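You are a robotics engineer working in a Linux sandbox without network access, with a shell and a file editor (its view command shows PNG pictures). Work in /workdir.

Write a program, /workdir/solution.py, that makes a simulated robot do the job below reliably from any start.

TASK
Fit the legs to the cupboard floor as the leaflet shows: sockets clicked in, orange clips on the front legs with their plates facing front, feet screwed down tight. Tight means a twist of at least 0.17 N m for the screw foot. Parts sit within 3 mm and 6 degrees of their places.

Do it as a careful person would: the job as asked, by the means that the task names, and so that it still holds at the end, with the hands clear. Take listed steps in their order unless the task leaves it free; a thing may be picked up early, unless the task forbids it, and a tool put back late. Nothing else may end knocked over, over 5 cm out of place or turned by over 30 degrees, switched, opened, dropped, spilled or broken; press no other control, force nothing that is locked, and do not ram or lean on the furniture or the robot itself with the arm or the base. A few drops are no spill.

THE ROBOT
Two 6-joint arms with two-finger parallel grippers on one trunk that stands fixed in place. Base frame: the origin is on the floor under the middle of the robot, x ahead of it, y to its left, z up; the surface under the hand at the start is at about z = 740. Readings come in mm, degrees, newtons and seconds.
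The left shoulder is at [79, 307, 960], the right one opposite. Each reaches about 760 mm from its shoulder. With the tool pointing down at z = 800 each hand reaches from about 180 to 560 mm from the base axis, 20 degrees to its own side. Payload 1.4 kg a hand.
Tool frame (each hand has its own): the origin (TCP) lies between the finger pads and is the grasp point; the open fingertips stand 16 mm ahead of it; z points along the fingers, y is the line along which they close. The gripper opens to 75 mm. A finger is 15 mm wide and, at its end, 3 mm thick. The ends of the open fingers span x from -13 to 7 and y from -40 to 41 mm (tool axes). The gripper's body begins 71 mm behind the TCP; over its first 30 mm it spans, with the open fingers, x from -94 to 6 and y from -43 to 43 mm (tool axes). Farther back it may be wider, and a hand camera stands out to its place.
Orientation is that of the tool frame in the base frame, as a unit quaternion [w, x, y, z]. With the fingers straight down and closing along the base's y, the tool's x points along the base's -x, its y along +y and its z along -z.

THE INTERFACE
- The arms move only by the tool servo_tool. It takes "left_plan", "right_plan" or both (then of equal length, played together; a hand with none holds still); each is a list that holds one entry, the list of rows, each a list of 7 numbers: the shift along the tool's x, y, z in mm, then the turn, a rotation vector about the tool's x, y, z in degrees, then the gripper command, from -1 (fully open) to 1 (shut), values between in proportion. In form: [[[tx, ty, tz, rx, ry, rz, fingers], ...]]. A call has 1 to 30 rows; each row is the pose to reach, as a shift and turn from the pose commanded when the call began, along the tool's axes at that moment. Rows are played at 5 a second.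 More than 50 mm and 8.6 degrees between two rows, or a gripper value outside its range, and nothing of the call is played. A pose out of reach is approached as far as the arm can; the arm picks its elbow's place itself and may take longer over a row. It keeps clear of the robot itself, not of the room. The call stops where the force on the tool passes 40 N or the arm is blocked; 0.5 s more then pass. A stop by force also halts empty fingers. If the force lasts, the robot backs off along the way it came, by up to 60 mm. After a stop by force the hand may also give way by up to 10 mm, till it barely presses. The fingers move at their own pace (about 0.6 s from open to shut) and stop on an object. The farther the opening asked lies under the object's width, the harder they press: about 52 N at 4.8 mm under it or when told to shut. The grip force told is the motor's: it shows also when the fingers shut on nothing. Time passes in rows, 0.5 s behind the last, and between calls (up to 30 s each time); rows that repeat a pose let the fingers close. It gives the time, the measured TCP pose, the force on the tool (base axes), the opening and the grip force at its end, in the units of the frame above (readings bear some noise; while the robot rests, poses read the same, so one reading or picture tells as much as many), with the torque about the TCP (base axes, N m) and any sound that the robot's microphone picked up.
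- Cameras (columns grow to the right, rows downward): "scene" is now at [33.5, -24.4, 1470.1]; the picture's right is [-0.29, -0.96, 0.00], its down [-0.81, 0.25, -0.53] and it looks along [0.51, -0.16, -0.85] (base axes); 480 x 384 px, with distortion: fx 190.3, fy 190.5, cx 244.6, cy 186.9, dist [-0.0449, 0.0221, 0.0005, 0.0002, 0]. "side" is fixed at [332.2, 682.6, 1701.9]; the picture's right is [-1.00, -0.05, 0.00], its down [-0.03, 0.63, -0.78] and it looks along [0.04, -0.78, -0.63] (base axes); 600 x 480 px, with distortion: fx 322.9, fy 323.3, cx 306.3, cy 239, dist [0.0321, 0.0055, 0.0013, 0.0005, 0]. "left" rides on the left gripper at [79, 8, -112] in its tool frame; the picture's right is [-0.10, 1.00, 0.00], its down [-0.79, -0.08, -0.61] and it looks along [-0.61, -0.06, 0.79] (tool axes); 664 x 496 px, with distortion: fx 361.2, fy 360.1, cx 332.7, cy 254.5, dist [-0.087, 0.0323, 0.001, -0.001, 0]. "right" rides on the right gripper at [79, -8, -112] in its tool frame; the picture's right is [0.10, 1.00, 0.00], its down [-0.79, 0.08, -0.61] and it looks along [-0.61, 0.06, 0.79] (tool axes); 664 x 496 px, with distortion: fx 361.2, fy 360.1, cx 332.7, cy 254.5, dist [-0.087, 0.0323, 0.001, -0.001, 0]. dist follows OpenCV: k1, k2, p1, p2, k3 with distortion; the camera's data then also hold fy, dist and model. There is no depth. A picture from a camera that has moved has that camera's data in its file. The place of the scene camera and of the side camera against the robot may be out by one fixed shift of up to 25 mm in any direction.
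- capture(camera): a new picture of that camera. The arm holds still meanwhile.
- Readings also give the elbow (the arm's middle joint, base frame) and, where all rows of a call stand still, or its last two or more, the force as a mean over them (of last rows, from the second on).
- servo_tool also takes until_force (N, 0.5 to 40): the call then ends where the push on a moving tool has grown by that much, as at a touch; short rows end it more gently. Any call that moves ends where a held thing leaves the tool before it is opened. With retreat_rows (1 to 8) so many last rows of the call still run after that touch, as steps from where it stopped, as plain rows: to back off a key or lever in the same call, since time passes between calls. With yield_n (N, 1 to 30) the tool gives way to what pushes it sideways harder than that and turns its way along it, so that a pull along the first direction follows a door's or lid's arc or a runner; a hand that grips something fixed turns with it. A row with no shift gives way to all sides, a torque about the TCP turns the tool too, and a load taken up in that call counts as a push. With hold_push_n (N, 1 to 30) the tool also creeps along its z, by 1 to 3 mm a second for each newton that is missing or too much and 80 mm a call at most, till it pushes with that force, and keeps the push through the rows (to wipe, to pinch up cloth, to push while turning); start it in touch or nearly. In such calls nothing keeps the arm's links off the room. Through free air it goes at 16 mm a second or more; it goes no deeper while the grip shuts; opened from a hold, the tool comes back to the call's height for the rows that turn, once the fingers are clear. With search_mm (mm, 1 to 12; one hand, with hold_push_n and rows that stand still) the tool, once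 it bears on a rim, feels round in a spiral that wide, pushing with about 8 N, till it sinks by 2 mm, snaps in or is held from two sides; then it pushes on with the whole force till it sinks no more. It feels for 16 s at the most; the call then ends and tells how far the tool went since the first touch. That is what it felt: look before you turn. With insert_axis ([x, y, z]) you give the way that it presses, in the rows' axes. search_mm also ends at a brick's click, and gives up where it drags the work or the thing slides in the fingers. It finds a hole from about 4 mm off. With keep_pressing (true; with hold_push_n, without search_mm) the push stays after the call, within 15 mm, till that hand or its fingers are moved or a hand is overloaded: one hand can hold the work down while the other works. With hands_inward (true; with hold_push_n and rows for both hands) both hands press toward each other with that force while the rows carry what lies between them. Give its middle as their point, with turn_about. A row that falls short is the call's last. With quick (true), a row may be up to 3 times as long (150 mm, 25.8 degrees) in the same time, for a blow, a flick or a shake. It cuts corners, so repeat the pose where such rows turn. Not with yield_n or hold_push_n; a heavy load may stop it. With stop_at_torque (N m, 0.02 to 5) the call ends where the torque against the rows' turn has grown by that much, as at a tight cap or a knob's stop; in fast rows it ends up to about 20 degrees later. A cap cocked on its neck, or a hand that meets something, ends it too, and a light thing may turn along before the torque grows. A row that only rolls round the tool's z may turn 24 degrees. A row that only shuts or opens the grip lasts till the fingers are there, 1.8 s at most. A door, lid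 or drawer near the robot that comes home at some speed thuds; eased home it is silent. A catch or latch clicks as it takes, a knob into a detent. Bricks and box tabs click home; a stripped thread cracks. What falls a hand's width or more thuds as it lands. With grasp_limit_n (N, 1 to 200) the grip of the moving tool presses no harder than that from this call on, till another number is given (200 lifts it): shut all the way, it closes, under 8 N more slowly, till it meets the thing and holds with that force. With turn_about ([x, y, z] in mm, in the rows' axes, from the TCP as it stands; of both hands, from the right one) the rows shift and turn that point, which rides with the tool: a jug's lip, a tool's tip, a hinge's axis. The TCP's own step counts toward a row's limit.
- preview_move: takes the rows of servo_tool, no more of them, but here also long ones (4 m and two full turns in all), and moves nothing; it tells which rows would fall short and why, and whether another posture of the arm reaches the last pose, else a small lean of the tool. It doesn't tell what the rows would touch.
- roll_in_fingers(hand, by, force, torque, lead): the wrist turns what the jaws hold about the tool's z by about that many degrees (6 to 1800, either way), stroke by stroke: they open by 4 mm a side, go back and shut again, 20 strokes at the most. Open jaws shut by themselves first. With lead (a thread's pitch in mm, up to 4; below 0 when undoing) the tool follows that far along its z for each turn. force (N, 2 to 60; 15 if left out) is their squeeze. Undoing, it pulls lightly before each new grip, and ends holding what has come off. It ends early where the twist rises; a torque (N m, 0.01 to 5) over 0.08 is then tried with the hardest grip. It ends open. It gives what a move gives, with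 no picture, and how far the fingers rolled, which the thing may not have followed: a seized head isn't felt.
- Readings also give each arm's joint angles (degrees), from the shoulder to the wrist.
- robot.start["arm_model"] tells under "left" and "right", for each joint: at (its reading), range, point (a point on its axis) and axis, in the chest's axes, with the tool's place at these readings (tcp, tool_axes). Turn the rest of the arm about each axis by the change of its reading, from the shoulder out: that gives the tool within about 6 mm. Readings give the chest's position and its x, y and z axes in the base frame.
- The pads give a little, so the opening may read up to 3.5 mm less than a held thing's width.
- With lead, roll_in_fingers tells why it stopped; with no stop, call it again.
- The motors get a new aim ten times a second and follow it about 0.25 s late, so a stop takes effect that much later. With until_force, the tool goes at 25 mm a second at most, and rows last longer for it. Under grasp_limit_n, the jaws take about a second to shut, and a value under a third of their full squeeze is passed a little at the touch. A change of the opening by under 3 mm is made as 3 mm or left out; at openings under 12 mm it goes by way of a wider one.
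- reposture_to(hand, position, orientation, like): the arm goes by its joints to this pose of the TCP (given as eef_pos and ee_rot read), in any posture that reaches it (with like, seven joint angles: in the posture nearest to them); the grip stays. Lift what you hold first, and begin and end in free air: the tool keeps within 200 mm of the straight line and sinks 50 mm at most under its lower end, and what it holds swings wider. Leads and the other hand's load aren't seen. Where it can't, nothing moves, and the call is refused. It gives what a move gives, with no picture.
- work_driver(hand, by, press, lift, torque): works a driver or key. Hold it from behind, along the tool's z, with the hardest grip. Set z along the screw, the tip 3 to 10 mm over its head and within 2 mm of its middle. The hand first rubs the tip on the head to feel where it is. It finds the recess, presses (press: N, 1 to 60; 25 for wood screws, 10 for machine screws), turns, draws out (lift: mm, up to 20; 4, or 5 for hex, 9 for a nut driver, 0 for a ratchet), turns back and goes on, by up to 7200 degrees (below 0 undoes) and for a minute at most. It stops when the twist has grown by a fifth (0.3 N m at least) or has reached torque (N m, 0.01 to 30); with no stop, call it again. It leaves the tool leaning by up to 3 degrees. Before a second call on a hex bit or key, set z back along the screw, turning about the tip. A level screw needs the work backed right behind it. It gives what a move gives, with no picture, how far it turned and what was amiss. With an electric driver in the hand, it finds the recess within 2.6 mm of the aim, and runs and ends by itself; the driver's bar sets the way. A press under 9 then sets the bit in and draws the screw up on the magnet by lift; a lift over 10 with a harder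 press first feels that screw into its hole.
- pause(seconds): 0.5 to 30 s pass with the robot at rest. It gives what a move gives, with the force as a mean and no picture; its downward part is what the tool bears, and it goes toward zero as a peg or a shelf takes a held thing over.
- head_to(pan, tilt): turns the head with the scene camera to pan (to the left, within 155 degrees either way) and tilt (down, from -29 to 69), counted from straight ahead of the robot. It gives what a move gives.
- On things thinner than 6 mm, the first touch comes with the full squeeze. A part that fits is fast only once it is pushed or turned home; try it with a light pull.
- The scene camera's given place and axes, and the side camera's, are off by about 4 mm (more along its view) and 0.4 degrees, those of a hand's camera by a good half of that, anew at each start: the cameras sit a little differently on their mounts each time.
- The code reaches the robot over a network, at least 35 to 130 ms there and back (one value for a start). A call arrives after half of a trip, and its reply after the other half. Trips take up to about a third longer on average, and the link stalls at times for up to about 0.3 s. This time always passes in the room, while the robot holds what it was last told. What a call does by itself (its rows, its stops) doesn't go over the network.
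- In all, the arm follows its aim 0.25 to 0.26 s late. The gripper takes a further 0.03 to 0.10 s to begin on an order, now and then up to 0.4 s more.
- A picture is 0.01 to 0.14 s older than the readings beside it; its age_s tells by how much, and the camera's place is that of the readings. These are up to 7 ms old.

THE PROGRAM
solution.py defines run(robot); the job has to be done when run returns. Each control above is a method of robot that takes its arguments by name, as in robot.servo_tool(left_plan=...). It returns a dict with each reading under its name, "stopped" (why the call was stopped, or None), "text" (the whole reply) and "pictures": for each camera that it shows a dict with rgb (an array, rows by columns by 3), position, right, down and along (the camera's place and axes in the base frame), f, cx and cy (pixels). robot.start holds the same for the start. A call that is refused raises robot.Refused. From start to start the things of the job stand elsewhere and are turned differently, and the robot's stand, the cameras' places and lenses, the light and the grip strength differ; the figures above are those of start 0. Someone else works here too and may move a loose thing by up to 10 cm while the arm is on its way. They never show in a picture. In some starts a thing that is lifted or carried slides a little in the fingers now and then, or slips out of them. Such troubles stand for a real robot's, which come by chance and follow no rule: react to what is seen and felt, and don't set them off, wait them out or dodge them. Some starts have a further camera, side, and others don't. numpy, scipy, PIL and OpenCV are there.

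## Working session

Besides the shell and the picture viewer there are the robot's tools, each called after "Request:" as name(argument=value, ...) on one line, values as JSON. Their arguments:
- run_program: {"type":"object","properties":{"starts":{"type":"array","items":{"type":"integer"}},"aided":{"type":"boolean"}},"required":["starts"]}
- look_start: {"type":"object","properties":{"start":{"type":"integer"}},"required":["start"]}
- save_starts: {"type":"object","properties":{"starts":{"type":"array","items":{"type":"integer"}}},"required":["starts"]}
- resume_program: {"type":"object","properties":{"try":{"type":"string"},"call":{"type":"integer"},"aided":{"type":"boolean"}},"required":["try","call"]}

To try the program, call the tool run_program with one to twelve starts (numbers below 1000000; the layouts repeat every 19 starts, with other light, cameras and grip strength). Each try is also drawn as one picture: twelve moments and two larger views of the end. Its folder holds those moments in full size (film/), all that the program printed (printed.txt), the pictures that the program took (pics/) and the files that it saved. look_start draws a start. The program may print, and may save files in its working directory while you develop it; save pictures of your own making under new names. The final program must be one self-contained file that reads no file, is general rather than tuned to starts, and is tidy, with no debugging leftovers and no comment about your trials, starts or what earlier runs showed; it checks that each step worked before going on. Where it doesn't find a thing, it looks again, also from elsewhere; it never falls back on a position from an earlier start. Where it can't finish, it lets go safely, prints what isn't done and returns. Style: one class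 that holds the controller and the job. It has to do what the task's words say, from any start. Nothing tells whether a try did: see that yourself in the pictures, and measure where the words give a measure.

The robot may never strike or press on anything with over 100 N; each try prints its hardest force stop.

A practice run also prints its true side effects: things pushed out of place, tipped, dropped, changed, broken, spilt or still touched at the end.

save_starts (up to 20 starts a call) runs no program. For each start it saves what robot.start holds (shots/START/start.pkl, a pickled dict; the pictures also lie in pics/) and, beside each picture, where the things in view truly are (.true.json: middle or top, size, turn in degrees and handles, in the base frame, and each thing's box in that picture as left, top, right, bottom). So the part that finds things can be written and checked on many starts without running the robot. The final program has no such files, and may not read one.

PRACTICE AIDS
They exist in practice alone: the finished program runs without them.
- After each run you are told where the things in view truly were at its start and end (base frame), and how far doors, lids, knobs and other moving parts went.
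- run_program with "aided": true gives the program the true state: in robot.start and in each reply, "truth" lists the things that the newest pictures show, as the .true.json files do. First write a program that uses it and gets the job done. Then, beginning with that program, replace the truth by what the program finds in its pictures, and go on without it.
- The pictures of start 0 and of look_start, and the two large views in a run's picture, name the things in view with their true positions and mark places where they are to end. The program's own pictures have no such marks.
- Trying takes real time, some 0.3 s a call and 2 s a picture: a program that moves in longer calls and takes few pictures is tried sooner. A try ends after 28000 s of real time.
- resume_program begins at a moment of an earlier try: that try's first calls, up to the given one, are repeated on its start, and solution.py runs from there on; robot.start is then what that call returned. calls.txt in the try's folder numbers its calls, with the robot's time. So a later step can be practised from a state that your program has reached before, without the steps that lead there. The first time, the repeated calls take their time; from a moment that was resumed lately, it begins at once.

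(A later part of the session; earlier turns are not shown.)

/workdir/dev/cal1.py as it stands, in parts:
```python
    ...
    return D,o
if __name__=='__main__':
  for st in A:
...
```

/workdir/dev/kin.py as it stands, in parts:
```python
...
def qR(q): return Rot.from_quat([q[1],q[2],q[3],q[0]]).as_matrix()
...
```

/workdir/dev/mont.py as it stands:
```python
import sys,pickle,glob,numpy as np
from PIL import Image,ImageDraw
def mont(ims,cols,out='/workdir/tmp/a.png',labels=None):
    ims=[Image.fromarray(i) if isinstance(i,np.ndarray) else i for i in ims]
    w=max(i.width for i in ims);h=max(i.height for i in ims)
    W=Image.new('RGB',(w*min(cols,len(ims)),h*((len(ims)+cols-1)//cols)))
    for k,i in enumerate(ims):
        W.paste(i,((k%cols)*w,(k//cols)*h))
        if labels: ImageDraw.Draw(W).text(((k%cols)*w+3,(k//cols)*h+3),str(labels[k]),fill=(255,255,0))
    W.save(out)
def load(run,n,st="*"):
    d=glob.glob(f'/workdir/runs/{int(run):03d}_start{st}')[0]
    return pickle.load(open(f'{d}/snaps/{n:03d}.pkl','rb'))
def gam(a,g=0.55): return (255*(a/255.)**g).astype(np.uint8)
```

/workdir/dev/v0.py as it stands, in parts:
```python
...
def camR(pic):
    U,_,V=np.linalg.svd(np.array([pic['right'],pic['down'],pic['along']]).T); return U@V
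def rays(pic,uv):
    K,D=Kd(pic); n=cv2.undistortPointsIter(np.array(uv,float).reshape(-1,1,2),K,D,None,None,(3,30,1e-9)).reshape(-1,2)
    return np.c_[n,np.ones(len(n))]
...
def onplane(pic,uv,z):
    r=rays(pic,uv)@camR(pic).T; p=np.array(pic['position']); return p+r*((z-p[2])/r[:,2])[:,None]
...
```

View /workdir/tmp/a.png

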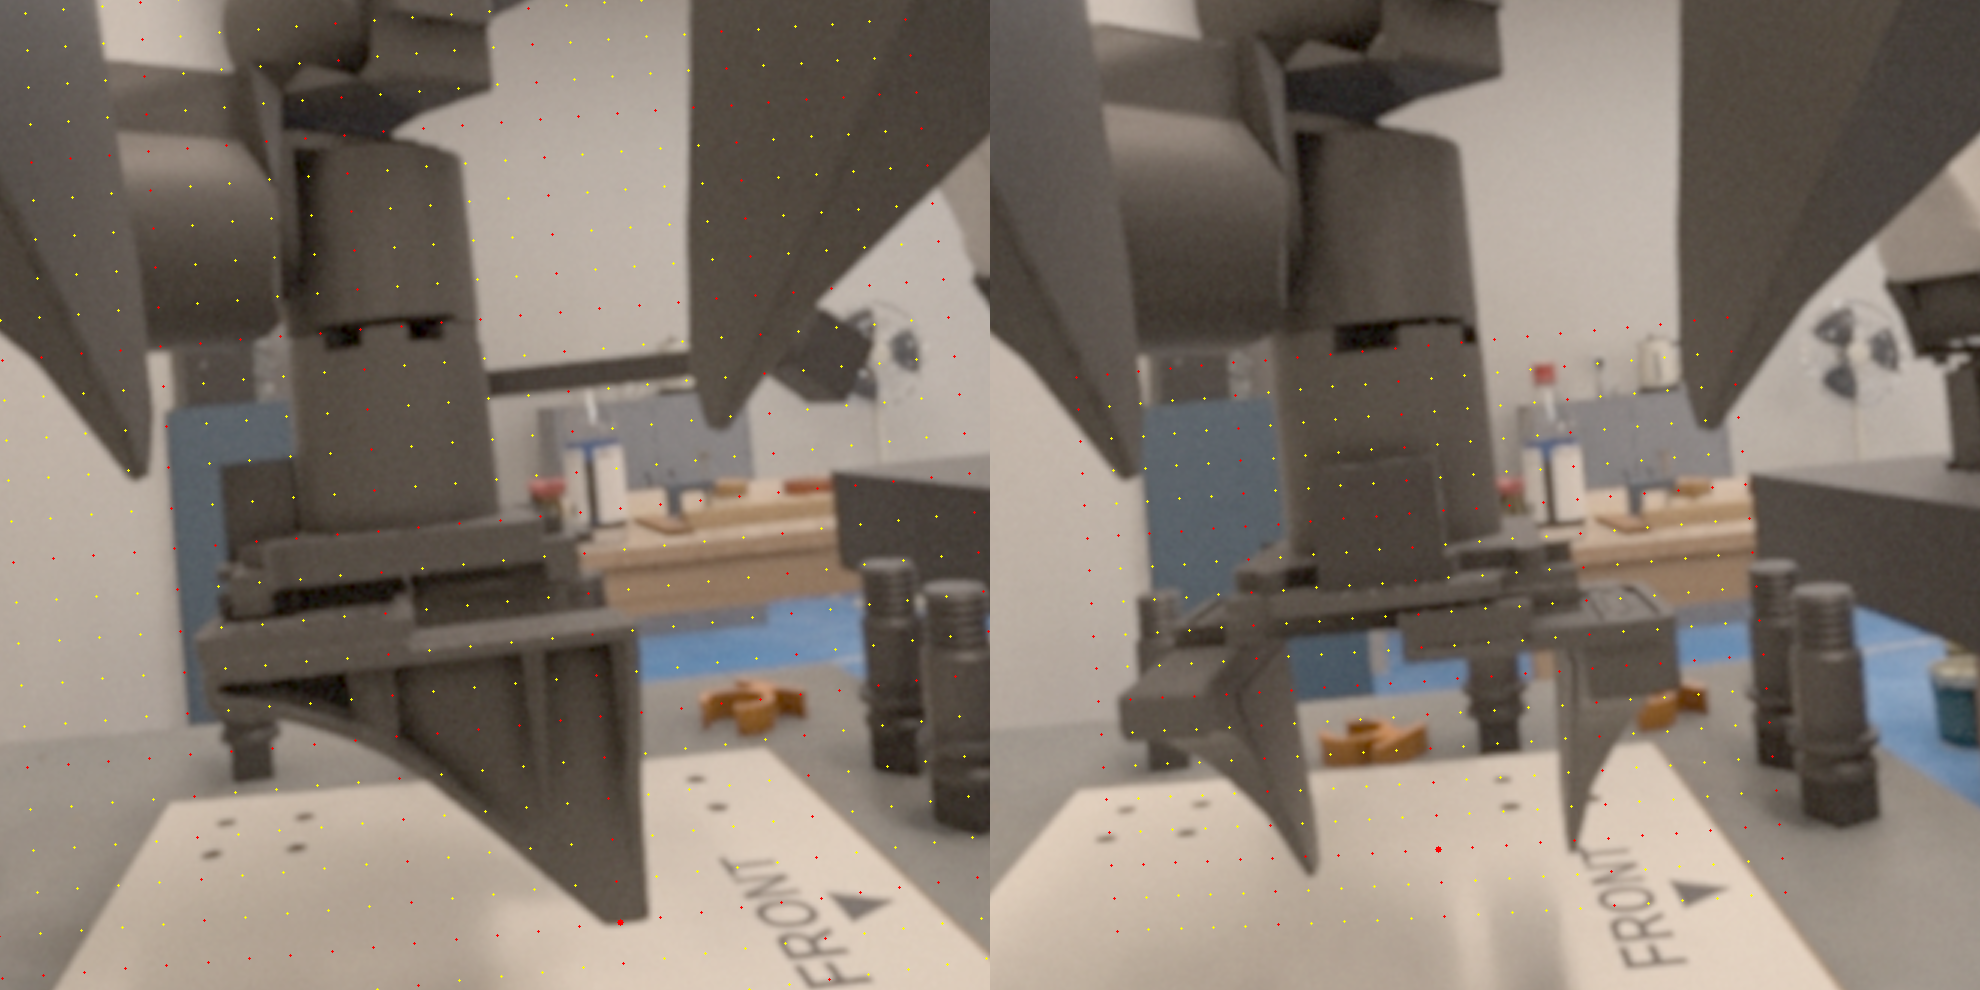

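```bash
cd /workdir; python3 - <<'E'
import sys; sys.path.insert(0,'/workdir/dev')
from kin import *; from mont import *; from v0 import *
def cr(r,n,x,y,w,h,sc):
    a=load(r,n)['pic']['rgb'][::-1,::-1][216:][y:y+h,x:x+w].astype(float)
    a=np.clip((a/np.percentile(a,97))**0.6*235,0,255).astype(np.uint8)
    return cv2.resize(a,None,fx=sc,fy=sc,interpolation=cv2.INTER_CUBIC)
mont([cr(4,3,260,85,150,195,3),cr(4,10,480,70,180,160,3),cr(4,10,250,85,170,150,3),cr(4,6,270,115,130,125,4)],4)
pic=pickle.load(open('shots/13/start.pkl','rb'))['pictures']['scene']
g=pic['rgb'].mean(2)
for u in (200,240,300): 
    v=240+np.argmin(np.diff(g[240:290,u-2:u+3].mean(1))); print(u,v,onplane(pic,[(u,v+.5)],915))
def tri(L):
    A=np.zeros((3,3));b=np.zeros(3)
    for pic,uv in L:
        r=camR(pic)@rays(pic,[uv])[0];r/=np.linalg.norm(r);M=np.eye(3)-np.outer(r,r);A+=M;b+=M@pic['position']
    return np.linalg.solve(A,b)
pic=load(7,7)['pic']
for uv in [(469,287),(469,316),(663,313),(663,372)]:
    r=camR(pic)@rays(pic,[(663-uv[0],495-uv[1])])[0];p=np.array(pic['position']);print(uv,[(p+r*(x-p[0])/r[0]).round() for x in(140,160)])
E
```

```text
200 266 [[155.44581428  80.16362029 915.        ]]
240 262 [[155.12696038 -10.48626615 915.        ]]
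300 255 [[ 156.19638848 -149.62143491  915.        ]]
(469, 287) [array([ 140., -504.,  872.]), array([ 160., -454.,  876.])]
(469, 316) [array([ 140., -522.,  809.]), array([ 160., -471.,  817.])]
(663, 313) [array([140., -63., 860.]), array([160., -42., 865.])]
(663, 372) [array([140., -72., 805.]), array([160., -51., 813.])]
```

View /workdir/tmp/a.png

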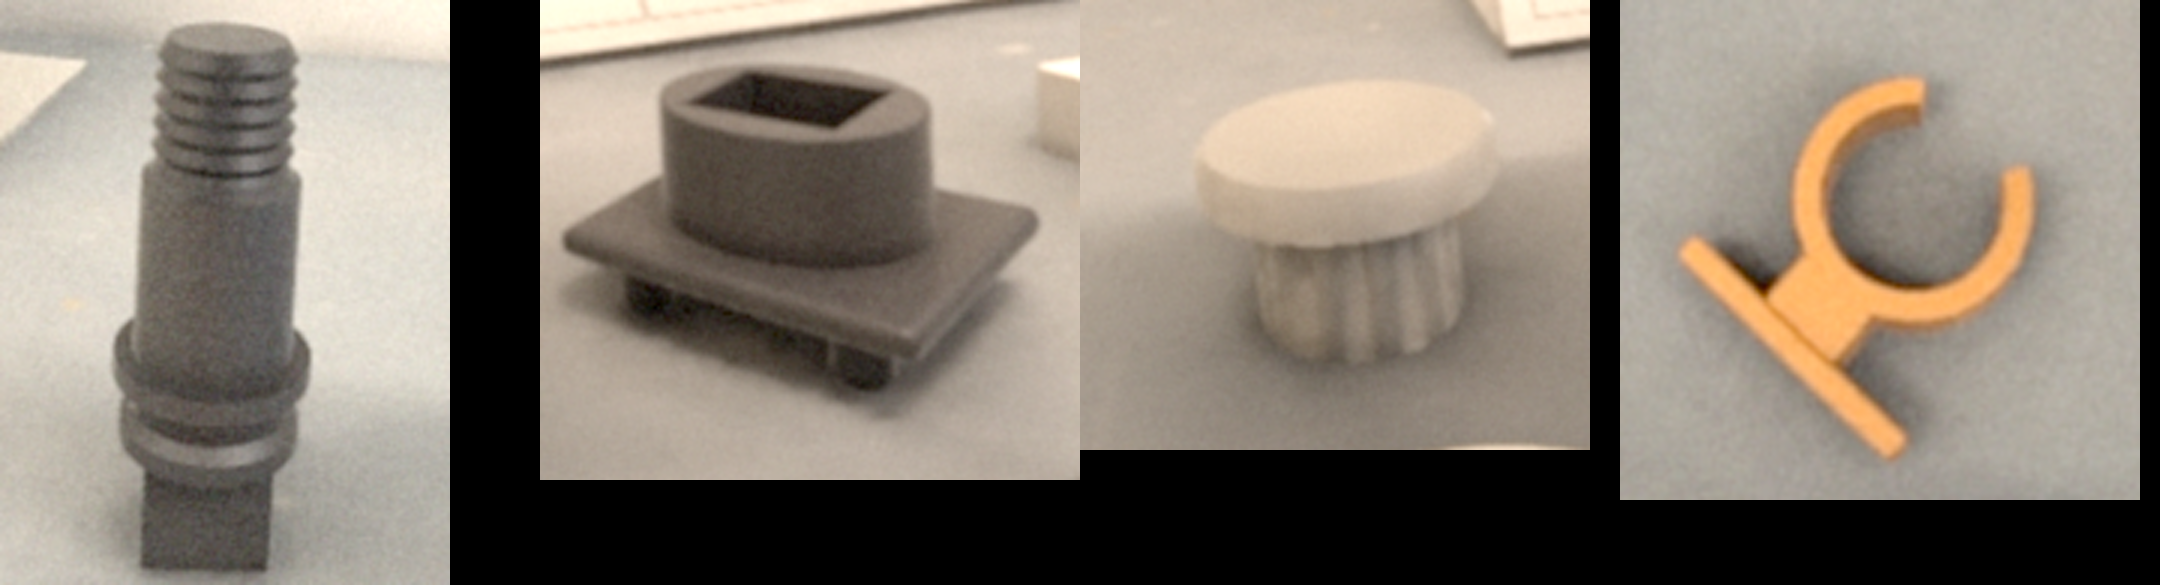

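```bash
mkdir -p /workdir/src; cd /workdir; cat > src/a_geom.py <<'E'
import itertools
from types import SimpleNamespace as Record

import cv2
import numpy as np
from scipy.ndimage import map_coordinates, maximum_filter
from scipy.spatial.transform import Rotation

# ---------------------------------------------------------------- poses and arms

SIDE = {"right": 1, "left": -1}
POINT_DOWN = np.diag([-1.0, 1.0, -1.0])
JOINT_LOW = np.array([-148.0, -88, 22, -88, 2, -118])
JOINT_HIGH = np.array([173.0, 118, 175, 88, 178, 118])
JOINT_ZERO = np.array([0.0, 0, 90, 90, 90, 0])
WRIST_TO_TCP = np.array([-44.0, 0, -166.3])


def turn(axis, degrees):
    """Rotation matrix about coordinate axis 0, 1 or 2."""
    c, s = np.cos(np.radians(degrees)), np.sin(np.radians(degrees))
    i, j = (axis + 1) % 3, (axis + 2) % 3
    m = np.eye(3)
    m[i, i], m[i, j], m[j, i], m[j, j] = c, -s, s, c
    return m


def pose(rotation=np.eye(3), position=(0, 0, 0)):
    m = np.eye(4)
    m[:3, :3], m[:3, 3] = rotation, position
    return m


def shift(x=0.0, y=0.0, z=0.0):
    return pose(position=(x, y, z))


def upright(x, y, z, yaw=0.0):
    return pose(turn(2, yaw), (x, y, z))


def tool_pose(position, heading, pitch):
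    """The tool pointing down, leant by pitch toward its heading; the camera trails behind."""
    return pose(turn(2, heading) @ turn(1, -pitch) @ POINT_DOWN, position)


def inverse(m):
    return pose(m[:3, :3].T, -m[:3, :3].T @ m[:3, 3])


def apply(m, points):
    return np.asarray(points) @ m[:3, :3].T + m[:3, 3]


def from_step(step):
    """Pose from a shift (mm) and a rotation vector (degrees)."""
    return pose(cv2.Rodrigues(np.radians(np.asarray(step[3:], float)))[0], step[:3])


def to_step(m):
    return np.r_[m[:3, 3], Rotation.from_matrix(m[:3, :3]).as_rotvec(degrees=True)]


def yaw_of(m):
    return np.degrees(np.arctan2(m[1, 0] - m[0, 1], m[0, 0] + m[1, 1]))


def tilt_of(m):
    return np.degrees(np.arccos(np.clip(m[2, 2], -1, 1)))


def wrap(angle, period=360.0):
    return (angle + period / 2) % period - period / 2


def between(a, b, t):
    """The pose a fraction t of the way from a to b."""
    return a @ from_step(t * to_step(inverse(a) @ b))


def arm_frames(hand, joints):
    """Frames of the six joints, then of the tool."""
    s, a = SIDE[hand], joints - JOINT_ZERO
    links = [((60, -300 * s, 960), 2, s), ((20, 0, 0), 1, 1), ((0, 0, 264), 1, 1),
             ((245, 0, 60), 1, 1), ((0, 0, -74), 0, -s), ((0, 0, 0), 2, -s)]
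    frames, m = [], np.eye(4)
    for (offset, axis, sign), angle in zip(links, a):
        m = m @ pose(turn(axis, sign * angle), offset)
        frames.append(m)
    return frames + [m @ pose(POINT_DOWN, WRIST_TO_TCP)]


def arm_joints(hand, tool):
    """Joint angles (..., 6) for tool poses (..., 4, 4); NaN where the arm is too short."""
    s = SIDE[hand]
    hand_axes = tool[..., :3, :3] @ POINT_DOWN
    wrist = tool[..., :3, 3] - hand_axes @ WRIST_TO_TCP - [60, -300 * s, 960]
    swing = np.arctan2(wrist[..., 1], wrist[..., 0])
    cos, sin = np.cos(swing)[..., None], np.sin(swing)[..., None]
    ahead = cos * hand_axes[..., 0, :] + sin * hand_axes[..., 1, :]
    across = cos * hand_axes[..., 1, :] - sin * hand_axes[..., 0, :]
    lean = np.arctan2(ahead[..., 2], hand_axes[..., 2, 2])
    sway = -np.arcsin(np.clip(across[..., 2], -1, 1))
    roll = np.arctan2(across[..., 0], across[..., 1])
    x = np.hypot(wrist[..., 0], wrist[..., 1]) - 20 + 74 * np.sin(lean)
    y = wrist[..., 2] + 74 * np.cos(lean)
    forearm = np.hypot(245, 60)
    c = (x * x + y * y - 264 ** 2 - forearm ** 2) / (2 * 264 * forearm)
    bend = np.arccos(np.where(np.abs(c) <= 1, c, np.nan))
    shoulder = np.arctan2(x, y) - np.arctan2(forearm * np.sin(bend), 264 + forearm * c)
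    elbow = bend - np.arctan2(245, 60)
    angles = [s * swing, shoulder, elbow, lean - shoulder - elbow, -s * sway, -s * roll]
    return np.degrees(np.stack(angles, -1)) + JOINT_ZERO


def joint_room(hand, tool):
    """Degrees left to the nearest joint limit; negative where the pose is out of reach."""
    joints = arm_joints(hand, tool)
    return np.nan_to_num(np.minimum(joints - JOINT_LOW, JOINT_HIGH - joints).min(-1), nan=-90)


def gravity_torques(hand, frames):
    """Torque (N m) of the links' weight about each joint."""
    s, at = SIDE[hand], [f[:3, 3] for f in frames]
    axes = [frames[0][:3, 2], frames[1][:3, 1], frames[2][:3, 1], frames[3][:3, 1],
            -s * frames[4][:3, 0], -s * frames[5][:3, 2]]
    masses = [(1.5, (at[1] + at[2]) / 2), (1.0, (at[2] + at[3]) / 2), (0.45, (at[3] + at[4]) / 2),
              (0.4, at[4]), (0.7, apply(frames[5], [-8, 0, -70]))]
    torques = np.zeros(6)
    for j in range(1, 6):
        arm = sum(mass * (centre - at[j]) for mass, centre in masses[j - 1:])
        torques[j] = 0.00981 * (arm[0] * axes[j][1] - arm[1] * axes[j][0])
    return torques
E
cat > src/c_vision.py <<'E'
# ---------------------------------------------------------------- pictures


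def make_view(picture):
    rgb = picture["rgb"].astype(np.float32)
    grey = cv2.GaussianBlur(rgb.mean(2), (0, 0), 0.8)
    orange = cv2.GaussianBlur((rgb[..., 0] - rgb[..., 2]) / (rgb.sum(2) + 30), (0, 0), 0.8)
    return Record(rgb=rgb, grey=grey, orange=orange, size=np.array(grey.shape[::-1]),
                  focal=np.array([picture["f"], picture["fy"]]), dist=picture["dist"],
                  centre=np.array([picture["cx"], picture["cy"]]),
                  gripper=np.zeros(grey.shape, np.uint8))


def distort(view, flat):
    """Pixels of points on the plane one unit ahead of the camera."""
    flat = np.clip(flat, -2, 2)
    x, y = flat[..., 0], flat[..., 1]
    k1, k2, p1, p2, _ = view.dist
    r2 = x * x + y * y
    scale = 1 + r2 * (k1 + k2 * r2)
    bent = np.stack([x * scale + 2 * p1 * x * y + p2 * (r2 + 2 * x * x),
                     y * scale + 2 * p2 * x * y + p1 * (r2 + 2 * y * y)], -1)
    return bent * view.focal + view.centre


def flatten(points):
    return points[..., :2] / np.maximum(points[..., 2:], 1.0)


def project(view, points):
    return distort(view, flatten(points))


def rays(view, pixels):
    flat = (pixels - view.centre) / view.focal
    for _ in range(8):
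        flat = flat + (pixels - distort(view, flat)) / view.focal
    return np.concatenate([flat, np.ones_like(flat[..., :1])], -1)


def sample(image, pixels):
    return map_coordinates(image, [pixels[..., 1], pixels[..., 0]], order=1, mode="nearest")


def usable(view, mask, pixels, border=3):
    """Which pixels lie in the picture and off the mask."""
    inside = np.all((pixels >= border) & (pixels < view.size - 1 - border), -1)
    at = np.where(inside[..., None], np.rint(pixels), 0).astype(int)
    return inside & (mask[at[..., 1], at[..., 0]] == 0)


def hull_of(flat):
    return cv2.convexHull((flat * 1000).astype(np.float32), returnPoints=False)[:, 0]


def paint(view, mask, solids, to_camera, margin):
    """Marks convex solids in a mask, grown by margin pixels."""
    for corners in solids:
        points = apply(to_camera, corners)
        points = points[points[:, 2] > 10]
        if len(points) < 3:
            continue
        flat = flatten(points)
        ring = flat[hull_of(flat)]
        steps = np.linspace(0, 1, 4, endpoint=False)[:, None]
        ring = (ring[:, None] + steps * (np.roll(ring, -1, 0) - ring)[:, None]).reshape(-1, 2)
        polygon = np.rint(distort(view, ring) * 8).astype(np.int32)
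        cv2.fillPoly(mask, [polygon], 1, shift=3)
        if margin:
            cv2.polylines(mask, [polygon], True, 1, 2 * margin + 1, shift=3)
    return mask


def along_ring(ring, to_camera, view, spacing):
    """Points spread evenly, as seen, round a closed line, and their directions."""
    pixels = project(view, apply(to_camera, ring))
    sides = np.roll(ring, -1, 0) - ring
    lengths = np.linalg.norm(np.roll(pixels, -1, 0) - pixels, axis=1) + 1e-9
    ends = np.cumsum(lengths)
    marks = np.arange(spacing / 2, ends[-1], spacing)
    side = np.searchsorted(ends, marks)
    share = 1 - (ends[side] - marks) / lengths[side]
    directions = sides[side] / np.linalg.norm(sides[side], axis=1, keepdims=True)
    return ring[side] + share[:, None] * sides[side], directions


def outline(view, shape, to_camera, mask, spacing=3.0):
    """Visible edge points of a shape: model points, pixels, and normals toward the brighter side."""
    rings, hulls = [], []
    for corners in shape.solids:
        flat = flatten(apply(to_camera, corners))
        order = hull_of(flat)
        rings.append(corners[order])
        hulls.append(flat[order])
    found = [along_ring(r, to_camera, view, spacing) for r in rings + shape.marks]
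    owner = np.concatenate([np.full(len(f[0]), i) for i, f in enumerate(found)])
    points, directions = (np.concatenate(part) for part in zip(*found))
    flat = flatten(apply(to_camera, points))
    pixels = distort(view, flat)
    ahead = project(view, apply(to_camera, points + 0.1 * directions)) - pixels
    normals = np.c_[ahead[:, 1], -ahead[:, 0]] / (np.linalg.norm(ahead, axis=1, keepdims=True) + 1e-12)
    keep = usable(view, mask, pixels)
    outside = flat + normals * 1.0 / view.focal
    for i, hull in enumerate(hulls):
        sides = np.roll(hull, -1, 0) - hull
        offsets = outside[:, None] - hull
        covered = np.all(sides[:, 0] * offsets[..., 1] - sides[:, 1] * offsets[..., 0] > 0, 1)
        keep &= ~(covered & (owner != i) & (owner < len(hulls)))
    if shape.tone != "dark":
        normals[owner < len(hulls)] *= -1
    return points[keep], pixels[keep], normals[keep]


def edge_steps(view, tone, pixels, normals, offsets):
    """Relative contrast across the edge at each offset along the normals."""
    spots = pixels[:, None] + offsets[:, None] * normals[:, None]
    image = view.orange if tone == "orange" else view.grey
    front, back = sample(image, spots + normals[:, None]), sample(image, spots - normals[:, None])
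    if tone == "orange":
        return 2.5 * (front - back)
    level = sample(image, pixels[:, None] + np.array([-3.0, 3.0])[:, None] * normals[:, None])
    return (front - back) / (level.max(1, keepdims=True) + 8)


def find_edges(view, tone, pixels, normals, reach):
    """Offset of the best edge along each normal, and its contrast."""
    offsets = np.arange(-reach, reach + 0.25, 0.5)
    steps = edge_steps(view, tone, pixels, normals, offsets)
    peak = (steps[:, 1:-1] >= steps[:, :-2]) & (steps[:, 1:-1] > steps[:, 2:])
    merit = np.where(peak, steps[:, 1:-1] * (1 - 0.6 * (offsets[1:-1] / reach) ** 2), -1)
    best, rows = merit.argmax(1), np.arange(len(pixels))
    a, b, c = (steps[rows, best + i] for i in range(3))
    fine = 0.25 * (a - c) / np.minimum(a - 2 * b + c, -1e-9)
    return offsets[best + 1] + np.clip(fine, -0.25, 0.25), np.where(merit[rows, best] > 0, b, 0)


def fit_shape(view, shape, place, covariance, mask, start=None, reaches=(7, 5, 3, 2.5, 2.5)):
    """Fits x so that the shape at the camera-frame pose place(x) lies on the picture's edges."""
    prior = np.linalg.inv(covariance)
    x = np.zeros(len(prior)) if start is None else np.array(start, float)
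    fit = Record(x=x, covariance=covariance, support=0.0, count=0, to_camera=place(x))
    for reach in reaches:
        points, pixels, normals = outline(view, shape, place(x), mask)
        if len(points) < 12:
            return fit
        offsets, contrast = find_edges(view, shape.tone, pixels, normals, reach)
        slopes = np.stack([np.sum((project(view, apply(place(x + d), points)) - pixels) * normals, 1)
                           for d in 1e-3 * np.eye(len(x))], 1) / 1e-3
        trust = np.clip((contrast - 0.02) / 0.08, 0, 1)
        step = np.zeros(len(x))
        for scale in np.array([1, 0.5, 0.25, 0.2]) * reach:
            weights = trust / (1 + ((offsets - slopes @ step) / scale) ** 2) ** 2 / 0.7 ** 2
            information = prior + slopes.T @ (weights[:, None] * slopes)
            step = np.linalg.solve(information, slopes.T @ (weights * offsets) - prior @ x)
        x = x + step
    misses = offsets - slopes @ step
    on_edge = (np.abs(misses) < 1.0) & (contrast > 0.03)
    return Record(x=x, covariance=np.linalg.inv(information), support=on_edge.mean(), count=len(points),
                  to_camera=place(x), pixels=pixels, normals=normals, misses=misses, on_edge=on_edge)
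E
cat > dev/shapes0.py <<'E'
def circle(radius, z, sides=32):
    a = np.arange(sides) * 2 * np.pi / sides
    r = radius * 2 / (1 + np.cos(np.pi / sides))
    return np.c_[r * np.cos(a), r * np.sin(a), np.full(sides, float(z))]
def rectangle(hx, hy, z):
    return np.array([[hx, hy, z], [-hx, hy, z], [-hx, -hy, z], [hx, -hy, z]], float)
def turned(*profile):
    return np.concatenate([circle(r, z) for r, z in profile])
def block(hx, hy, low, high):
    return np.r_[rectangle(hx, hy, low), rectangle(hx, hy, high)]
E
cat > dev/dims.py <<'E'
import sys; sys.path.insert(0,'/workdir/dev')
from mont import *
for f in ['src/a_geom.py','dev/shapes0.py','src/c_vision.py']: exec(open('/workdir/'+f).read())
from v0 import camR
np.set_printoptions(precision=2,suppress=True,linewidth=200)
def leg(d): return Record(tone='dark',marks=[],solids=[block(d[0],d[0],0,d[1]),turned((d[2],d[1]),(d[2],d[3]),(14,d[3]+2)),turned((d[4],d[3]),(d[4],d[5]-1),(d[4]-1,d[5])),turned((d[6],d[7]),(d[6],d[8])),turned((d[9],d[5]),(d[9],90),(d[10],92))])
def sock(d): return Record(tone='dark',marks=[rectangle(d[5],d[5],35)[::-1]],solids=[block(d[0],d[0],d[1],d[2]),turned((d[3],d[2]),(d[3],35))]+[turned((d[4]-1,0),(d[4],1),(d[4],d[1]))+[a,b,0] for a in(-16,16) for b in(-16,16)])
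def foot(d): return Record(tone='white',marks=[],solids=[turned((d[0]-d[2],d[1]),(d[0],d[1]+d[2]),(d[0],32-d[2]),(d[0]-d[2],32))])
def draw(view,fit,sc=4,pad=10):
    lo=np.maximum(fit.pixels.min(0).astype(int)-pad,0);hi=fit.pixels.max(0).astype(int)+pad
    a=view.rgb[lo[1]:hi[1],lo[0]:hi[0]];a=np.clip((a/np.percentile(a,97))**0.6*235,0,255).astype(np.uint8)
    a=cv2.resize(a,None,fx=sc,fy=sc,interpolation=cv2.INTER_CUBIC)
    for p,n,o in zip(fit.pixels,fit.normals,fit.on_edge):
        q=((p-lo+.5)*sc-.5);cv2.line(a,tuple(q.astype(int)),tuple((q+n*3).astype(int)),(0,255,0) if o else (255,0,0),1)
    return a[::-1,::-1].copy()
def coarse(view,shape,M,r=30):
    _,px,n=outline(view,shape,M,view.gripper);best=(-9,)
    for du in range(-r,r+1,2):
        for dv in range(-r,r+1,2):
            s=np.clip(edge_steps(view,shape.tone,px+[du,dv],n,np.zeros(1)),-.1,.15).mean()
            if s>best[0]: best=(s,du,dv)
    return shift(*(np.array(best[1:])/view.focal*M[2,3]),0)@M
def measure(mk,d0,sig,L):
    from scipy.optimize import least_squares
    V=[];d=np.array(d0,float)
    for r,n,P in L:
        pic=load(r,n)['pic'];view=make_view(pic);M=inverse(pose(camR(pic),pic['position']))@upright(*P)
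        V.append([view,coarse(view,mk(d),M)])
    for it in range(6):
        S=[]
        for v in V:
            M=v[1];f=fit_shape(v[0],mk(d),lambda x:M@from_step(x),np.diag([10,10,10,3,3,5.])**2,v[0].gripper);v[1]=f.to_camera;S.append(f)
        def res(x):
            out=[(x[:len(d)]-d0)/sig]
            for k,(v,f) in enumerate(zip(V,S)):
                M=v[1]@from_step(x[len(d)+6*k:len(d)+6*k+6]);_,px,n=outline(v[0],mk(x[:len(d)]),M,v[0].gripper,0.5)
                T=f.pixels+f.misses[:,None]*f.normals;T=T[f.on_edge|(abs(f.misses)<2)]
                j=np.linalg.norm(T[:,None]-px[None],axis=2).argmin(1);out.append(((T-px[j])*n[j]).sum(1)/.4);out.append(x[len(d)+6*k+3:len(d)+6*k+6]/2)
            return np.concatenate(out)
        x=np.r_[d,np.zeros(6*len(V))];r0=res(x);J=np.stack([(res(x+e*.15)-res(x-e*.15))/.3 for e in np.eye(len(x))],1);w=1/(1+r0**2/2);w[:len(d)]=1
        dx=-np.linalg.solve(J.T@(w[:,None]*J),J.T@(w*r0));d=d+dx[:len(d)]
        for k,v in enumerate(V): v[1]=v[1]@from_step(dx[len(d)+6*k:len(d)+6*k+6])
    print(d,[round(f.support,2) for f in S])
    return [draw(v[0],f,3) for v,f in zip(V,S)]
if __name__=='__main__':
    a=measure(leg,[10,20,16,24,14,72,17.5,33,37,11.7,10.5],np.array([1,2,1,2,1,2,.05,2,2,1,1]),[(4,n,(527,-314,740,-83)) for n in(3,4,5)])
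    b=measure(sock,[26,10,15,19,4,10.5],np.array([.05,2,2,1,1,1]),[(4,8,(528,154,740,-62)),(4,10,(528,154,740,-62)),(4,9,(443,153,740,-84))])
    c=measure(foot,[25,23,1],np.array([.05,2,1]),[(4,n,(550,260,740,0)) for n in(7,8,10)])
    mont(a+b+c,5)
E
python3 dev/dims.py
```

```text
[10.38 19.56 15.86 24.78 13.82 71.48 17.42 31.98 35.95 12.23 10.72] [np.float64(0.88), np.float64(0.88), np.float64(0.82)]
[26.    9.88 14.58 18.14  4.08 10.79] [np.float64(0.8), np.float64(0.68), np.float64(0.35)]
[25.01 23.56  1.45] [np.float64(0.85), np.float64(0.96), np.float64(0.86)]
```

View /workdir/tmp/a.png

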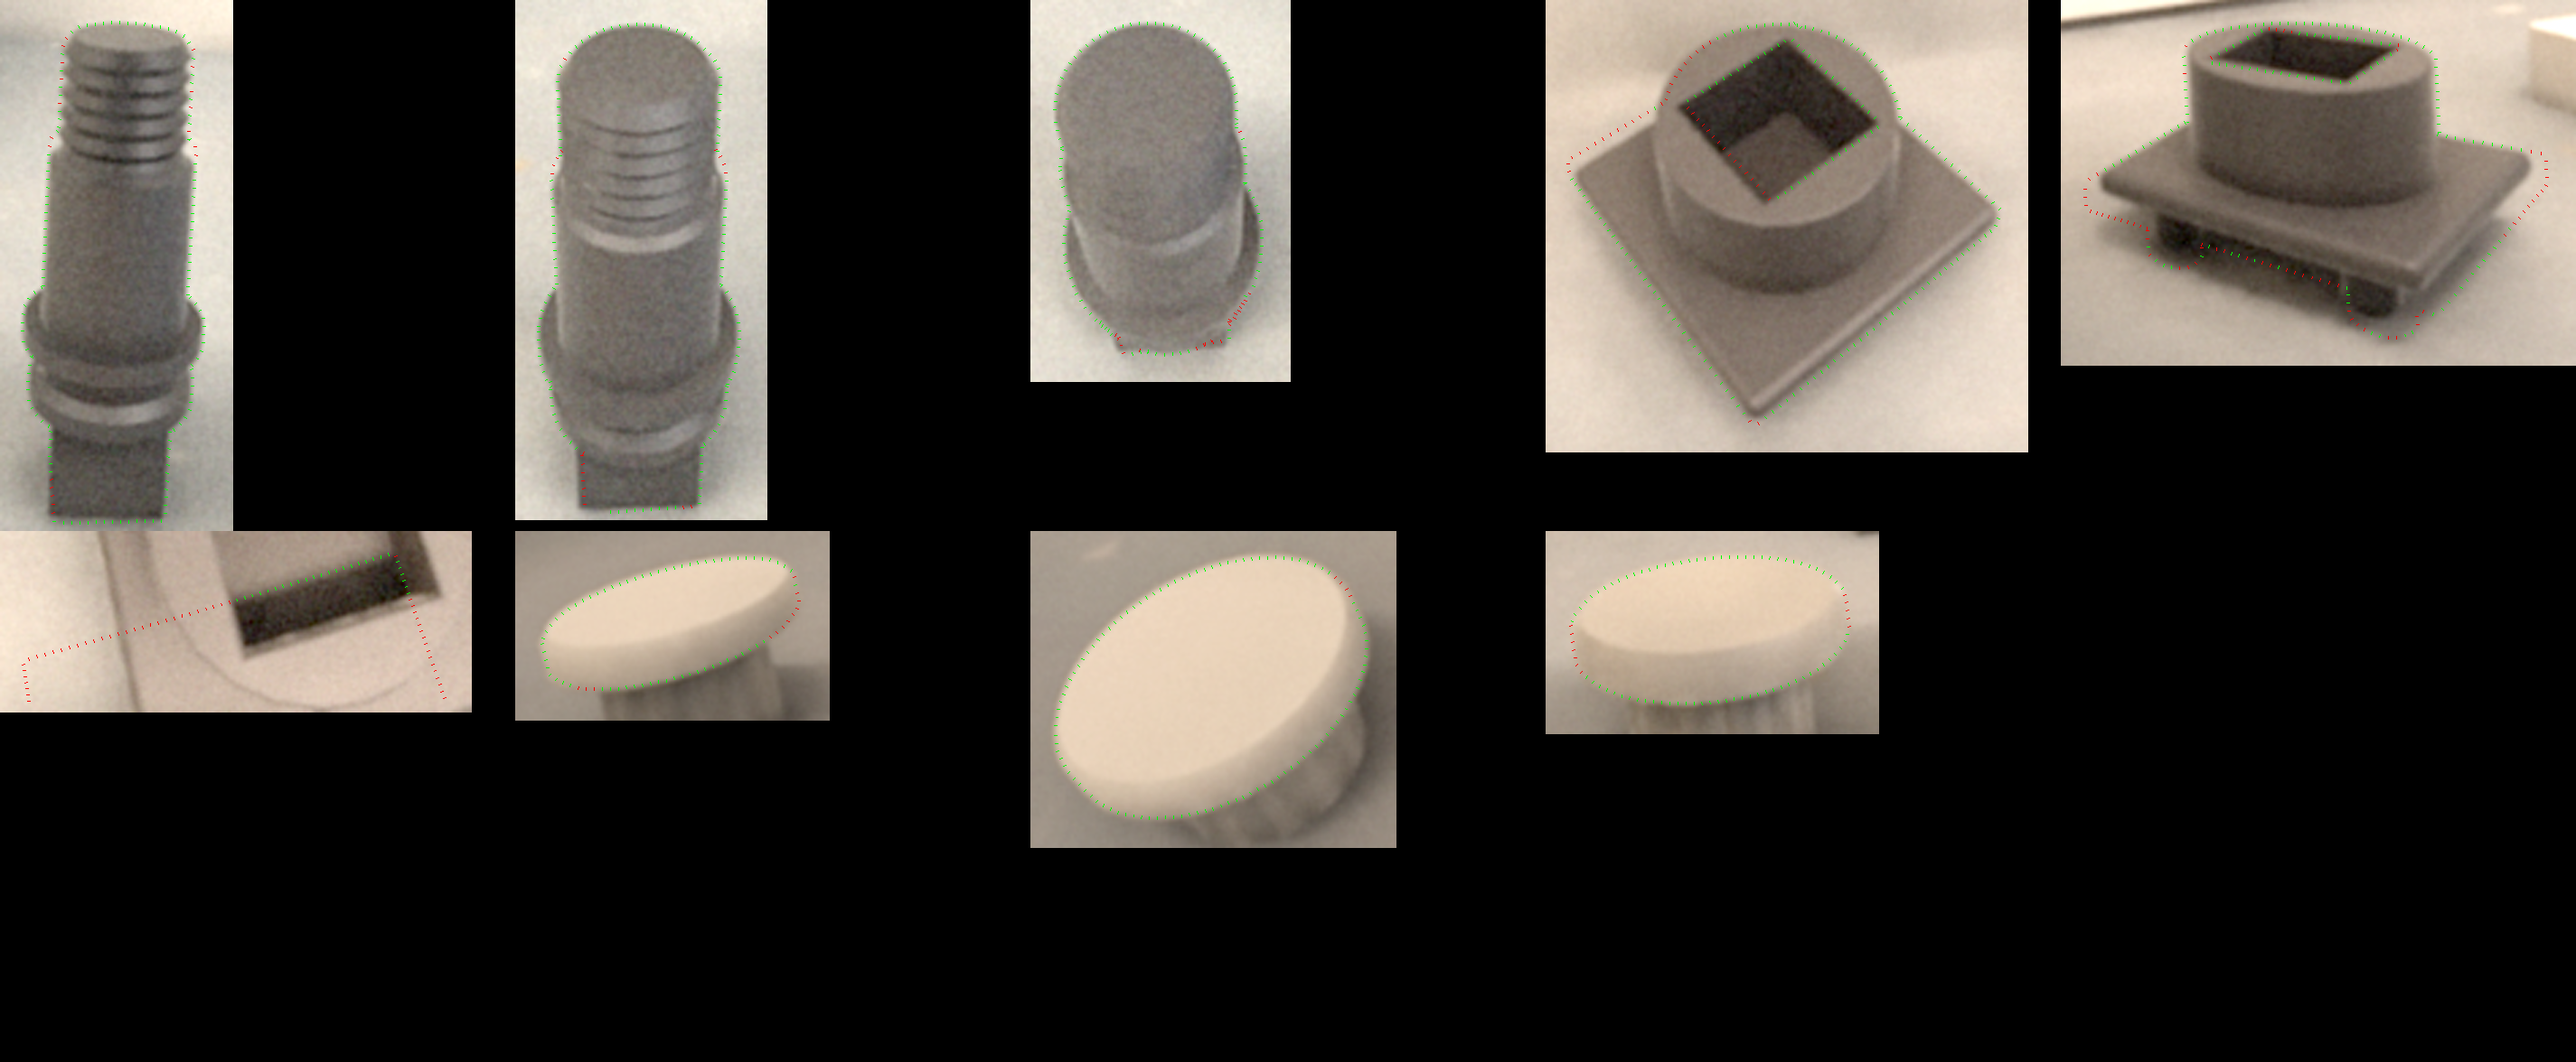

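```bash
cd /workdir; cat > dev/dims2.py <<'E'
from dims import *
def plate(h,c,lo,hi):
    return np.r_[rectangle(h,h-c,lo+c),rectangle(h-c,h,lo+c),rectangle(h,h-c,hi-c),rectangle(h-c,h,hi-c),rectangle(h-c,h-c,lo),rectangle(h-c,h-c,hi)]
def sock(d): return Record(tone='dark',marks=[rectangle(d[5],d[5],35)],solids=[plate(d[0],d[4],d[1],d[2]),turned((d[3],d[2]),(d[3],35))])
b=measure(sock,[26,10,15,19,1,11],np.array([.05,2,2,2,.5,2]),[(4,8,(528,154,740,-62)),(4,10,(528,154,740,-62)),(7,0,(443,153,740,-84)),(7,0,(528,154,740,-62))])
def arc(r,a0,a1,z,n=4): a=np.radians(np.linspace(a0,a1,n)); return np.c_[r*np.cos(a),r*np.sin(a),np.full(n,float(z))]
def clip(d):
    A=np.linspace(90+d[2],450-d[2],17)
    S=[np.concatenate([arc(r,a,b,z,2) for r in(d[0],d[1]) for z in(0,16)]) for a,b in zip(A,A[1:])]
    S+=[block(d[3],(d[4]-d[0]-2)/2,0,16)+[0,-(d[4]+d[0]+2)/2,0],block(d[6],(d[5]-d[4])/2,0,16)+[0,-(d[4]+d[5])/2,0]]
    return Record(tone='orange',marks=[],solids=S)
c=measure(clip,[14.5,18.5,35,7,26,30,22],np.array([2,2,5,2,2,2,.05]),[(4,6,(425,-298,740,-127)),(4,11,(425,-298,740,-127)),(4,12,(425,-298,740,-127)),(4,13,(425,-298,740,-127))])
mont(b+c,4)
E
cd dev; python3 dims2.py
```

```text
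[26.05 10.63 15.02 19.08  1.13 11.3 ] [np.float64(0.69), np.float64(0.41), np.float64(0.58), np.float64(0.55)]
[14.15 18.85 37.1   7.58 27.03 30.8  21.93] [np.float64(0.84), np.float64(0.93), np.float64(0.94), np.float64(0.95)]
```

View /workdir/tmp/a.png

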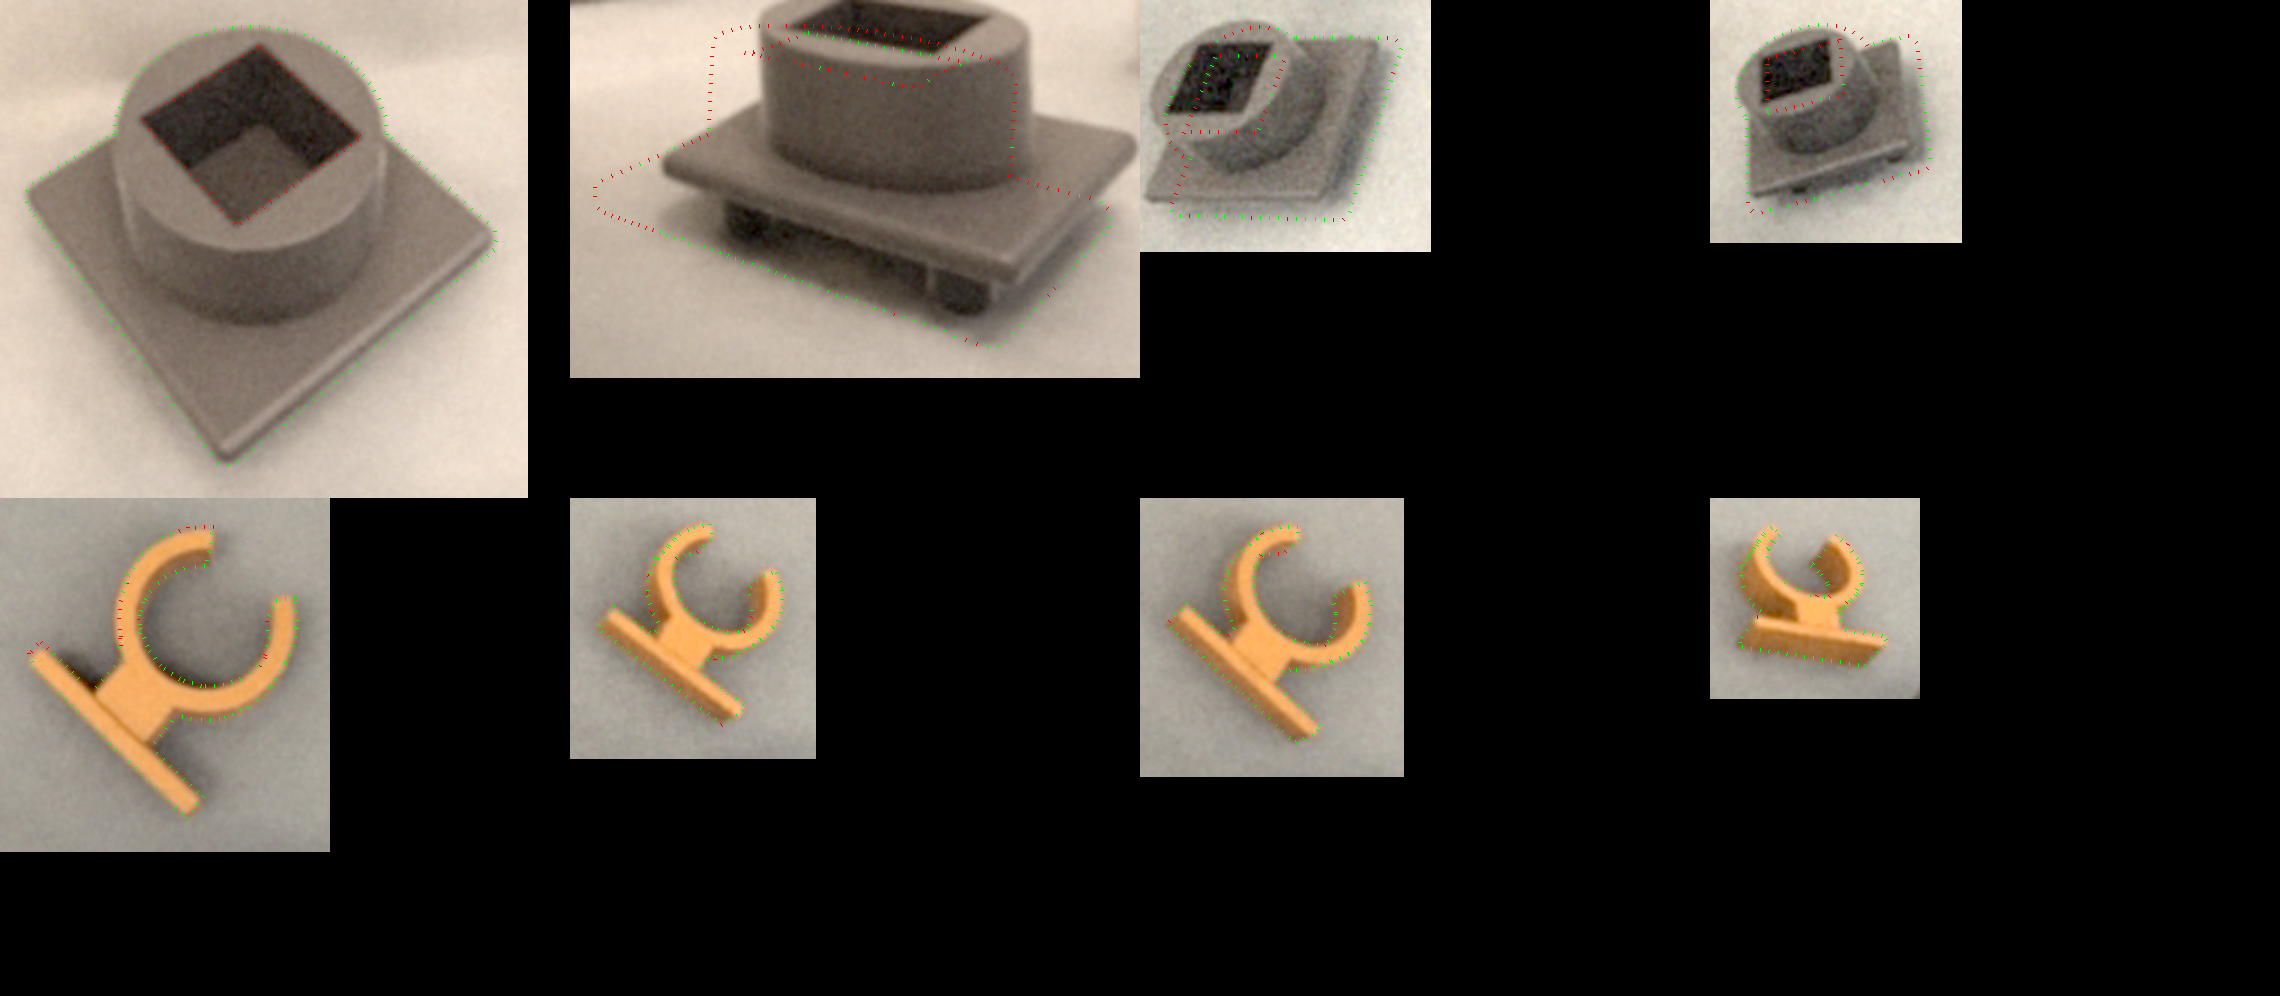

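```bash
cd /workdir; cat > dev/dims3.py <<'E'
from dims import *
from kin import qR
def fingers(d,w):
    S=[]
    for s in(-1,1):
        P=np.array([[d[0],0,16],[d[1],0,16],[d[0],d[2],16],[d[1],d[2],16],[d[3],d[9],4],[d[0],d[4],4],[d[0],0,4],[d[3],d[9]+3,4]])
        Q=np.array([[d[3],d[9],4],[d[0],d[4],4],[d[0],0,4],[d[5],d[8],-25],[d[6],d[7],-25],[d[6],1,-25]])
        S+=[(X+[0,w/2,0])*[1,s,1] for X in(P,Q)]
    return Record(tone='dark',marks=[],solids=S)
V=[]
def add(d,h,pic,key):
    T=pose(qR(d[h+'_ee_rot']),d[h+'_eef_pos']);M=inverse(pose(camR(pic),pic['position']))@T
    v=make_view(pic);v.gripper[300:]=1
    V.append((v,M,d[h+'_gripper_width'],key))
for n in(1,2,3,4): d=load(7,n);add(d,'right',d['pic'],0)
for n in(14,15,16,17): d=load(7,n);add(d,'left',d['pic'],1)
k=2
for st in range(19):
    d=pickle.load(open(f'/workdir/shots/{st}/start.pkl','rb'))
    for h in('left','right'): add(d,h,d['pictures'][h],k);k+=1
d0=np.array([6,-4,3,-17,6,-50,6,22,0,0.]);sig=np.array([1,3,1,3,3,5,.3,5,1,.5]);d=d0.copy();X=np.zeros((k,6))
for it in range(6):
    A=np.diag(np.r_[1/sig**2,np.tile([1/4,1/4,1/4,16,16,16],k)]);b=-A@np.r_[d-d0,X.ravel()];F=[]
    for v,M,w,key in V:
        f=fit_shape(v,fingers(d,w),lambda x:M@from_step(x),np.diag([2,2,2,.25,.25,.25])**2,v.gripper,start=X[key],reaches=(12,7,4,3) if it<2 else (3,3));F.append(f)
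        T=(f.pixels+f.misses[:,None]*f.normals)[abs(f.misses)<2]
        def res(x):
            _,px,n=outline(v,fingers(x[:10],w),M@from_step(x[10:]),v.gripper*0,1)
            j=np.linalg.norm(T[:,None]-px[None],axis=2).argmin(1);return ((T-px[j])*n[j]).sum(1)/.7
        x=np.r_[d,f.x];r=res(x);J=np.stack([(res(x+e*.1)-res(x-e*.1))/.2 for e in np.eye(16)],1);wt=1/(1+r**2)
        r=r+J[:,10:]@(X[key]-f.x)
        ix=np.r_[0:10,10+6*key:16+6*key];A[np.ix_(ix,ix)]+=J.T@(wt[:,None]*J);b[ix]-=J.T@(wt*r)
    dx=np.linalg.solve(A,b);d=d+dx[:10];X+=dx[10:].reshape(-1,6)
print(d,np.array([f.support for f in F]));print(X.mean(0),X.std(0));print(X[:2],[f.x[:3] for f in F[:8]])
mont([draw(V[i][0],F[i],2) for i in(0,3,4,7,9,12)],3)
E
cd dev; python3 dims3.py
```

```text
[  6.18  -4.46   2.98 -17.15   5.22 -50.78   5.65  22.1    1.74   0.45] [0.58 0.57 0.5  0.52 0.62 0.57 0.56 0.55 0.51 0.45 0.4  0.43 0.52 0.48 0.45 0.32 0.44 0.41 0.4  0.38 0.42 0.38 0.45 0.38 0.36 0.47 0.49 0.41 0.53 0.44 0.47 0.42 0.52 0.43 0.51 0.43 0.4  0.39 0.43
 0.53 0.54 0.42 0.52 0.5  0.51 0.41]
[-1.74 -0.27 -2.45 -0.02 -0.04 -0.02] [2.43 1.44 2.51 0.12 0.08 0.12]
[[-0.39  0.1  -0.37  0.01 -0.   -0.05]
 [-1.15 -1.75 -5.23 -0.53  0.05 -0.34]] [array([-0.57,  0.1 , -0.49]), array([-0.51,  0.16, -0.2 ]), array([-0.61,  0.05,  0.  ]), array([-0.38,  0.16, -0.36]), array([-1.66, -1.81, -4.24]), array([-1.43, -1.81, -5.  ]), array([-1.54, -1.32, -5.1 ]), array([-1.15, -1.4 , -5.15])]
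```

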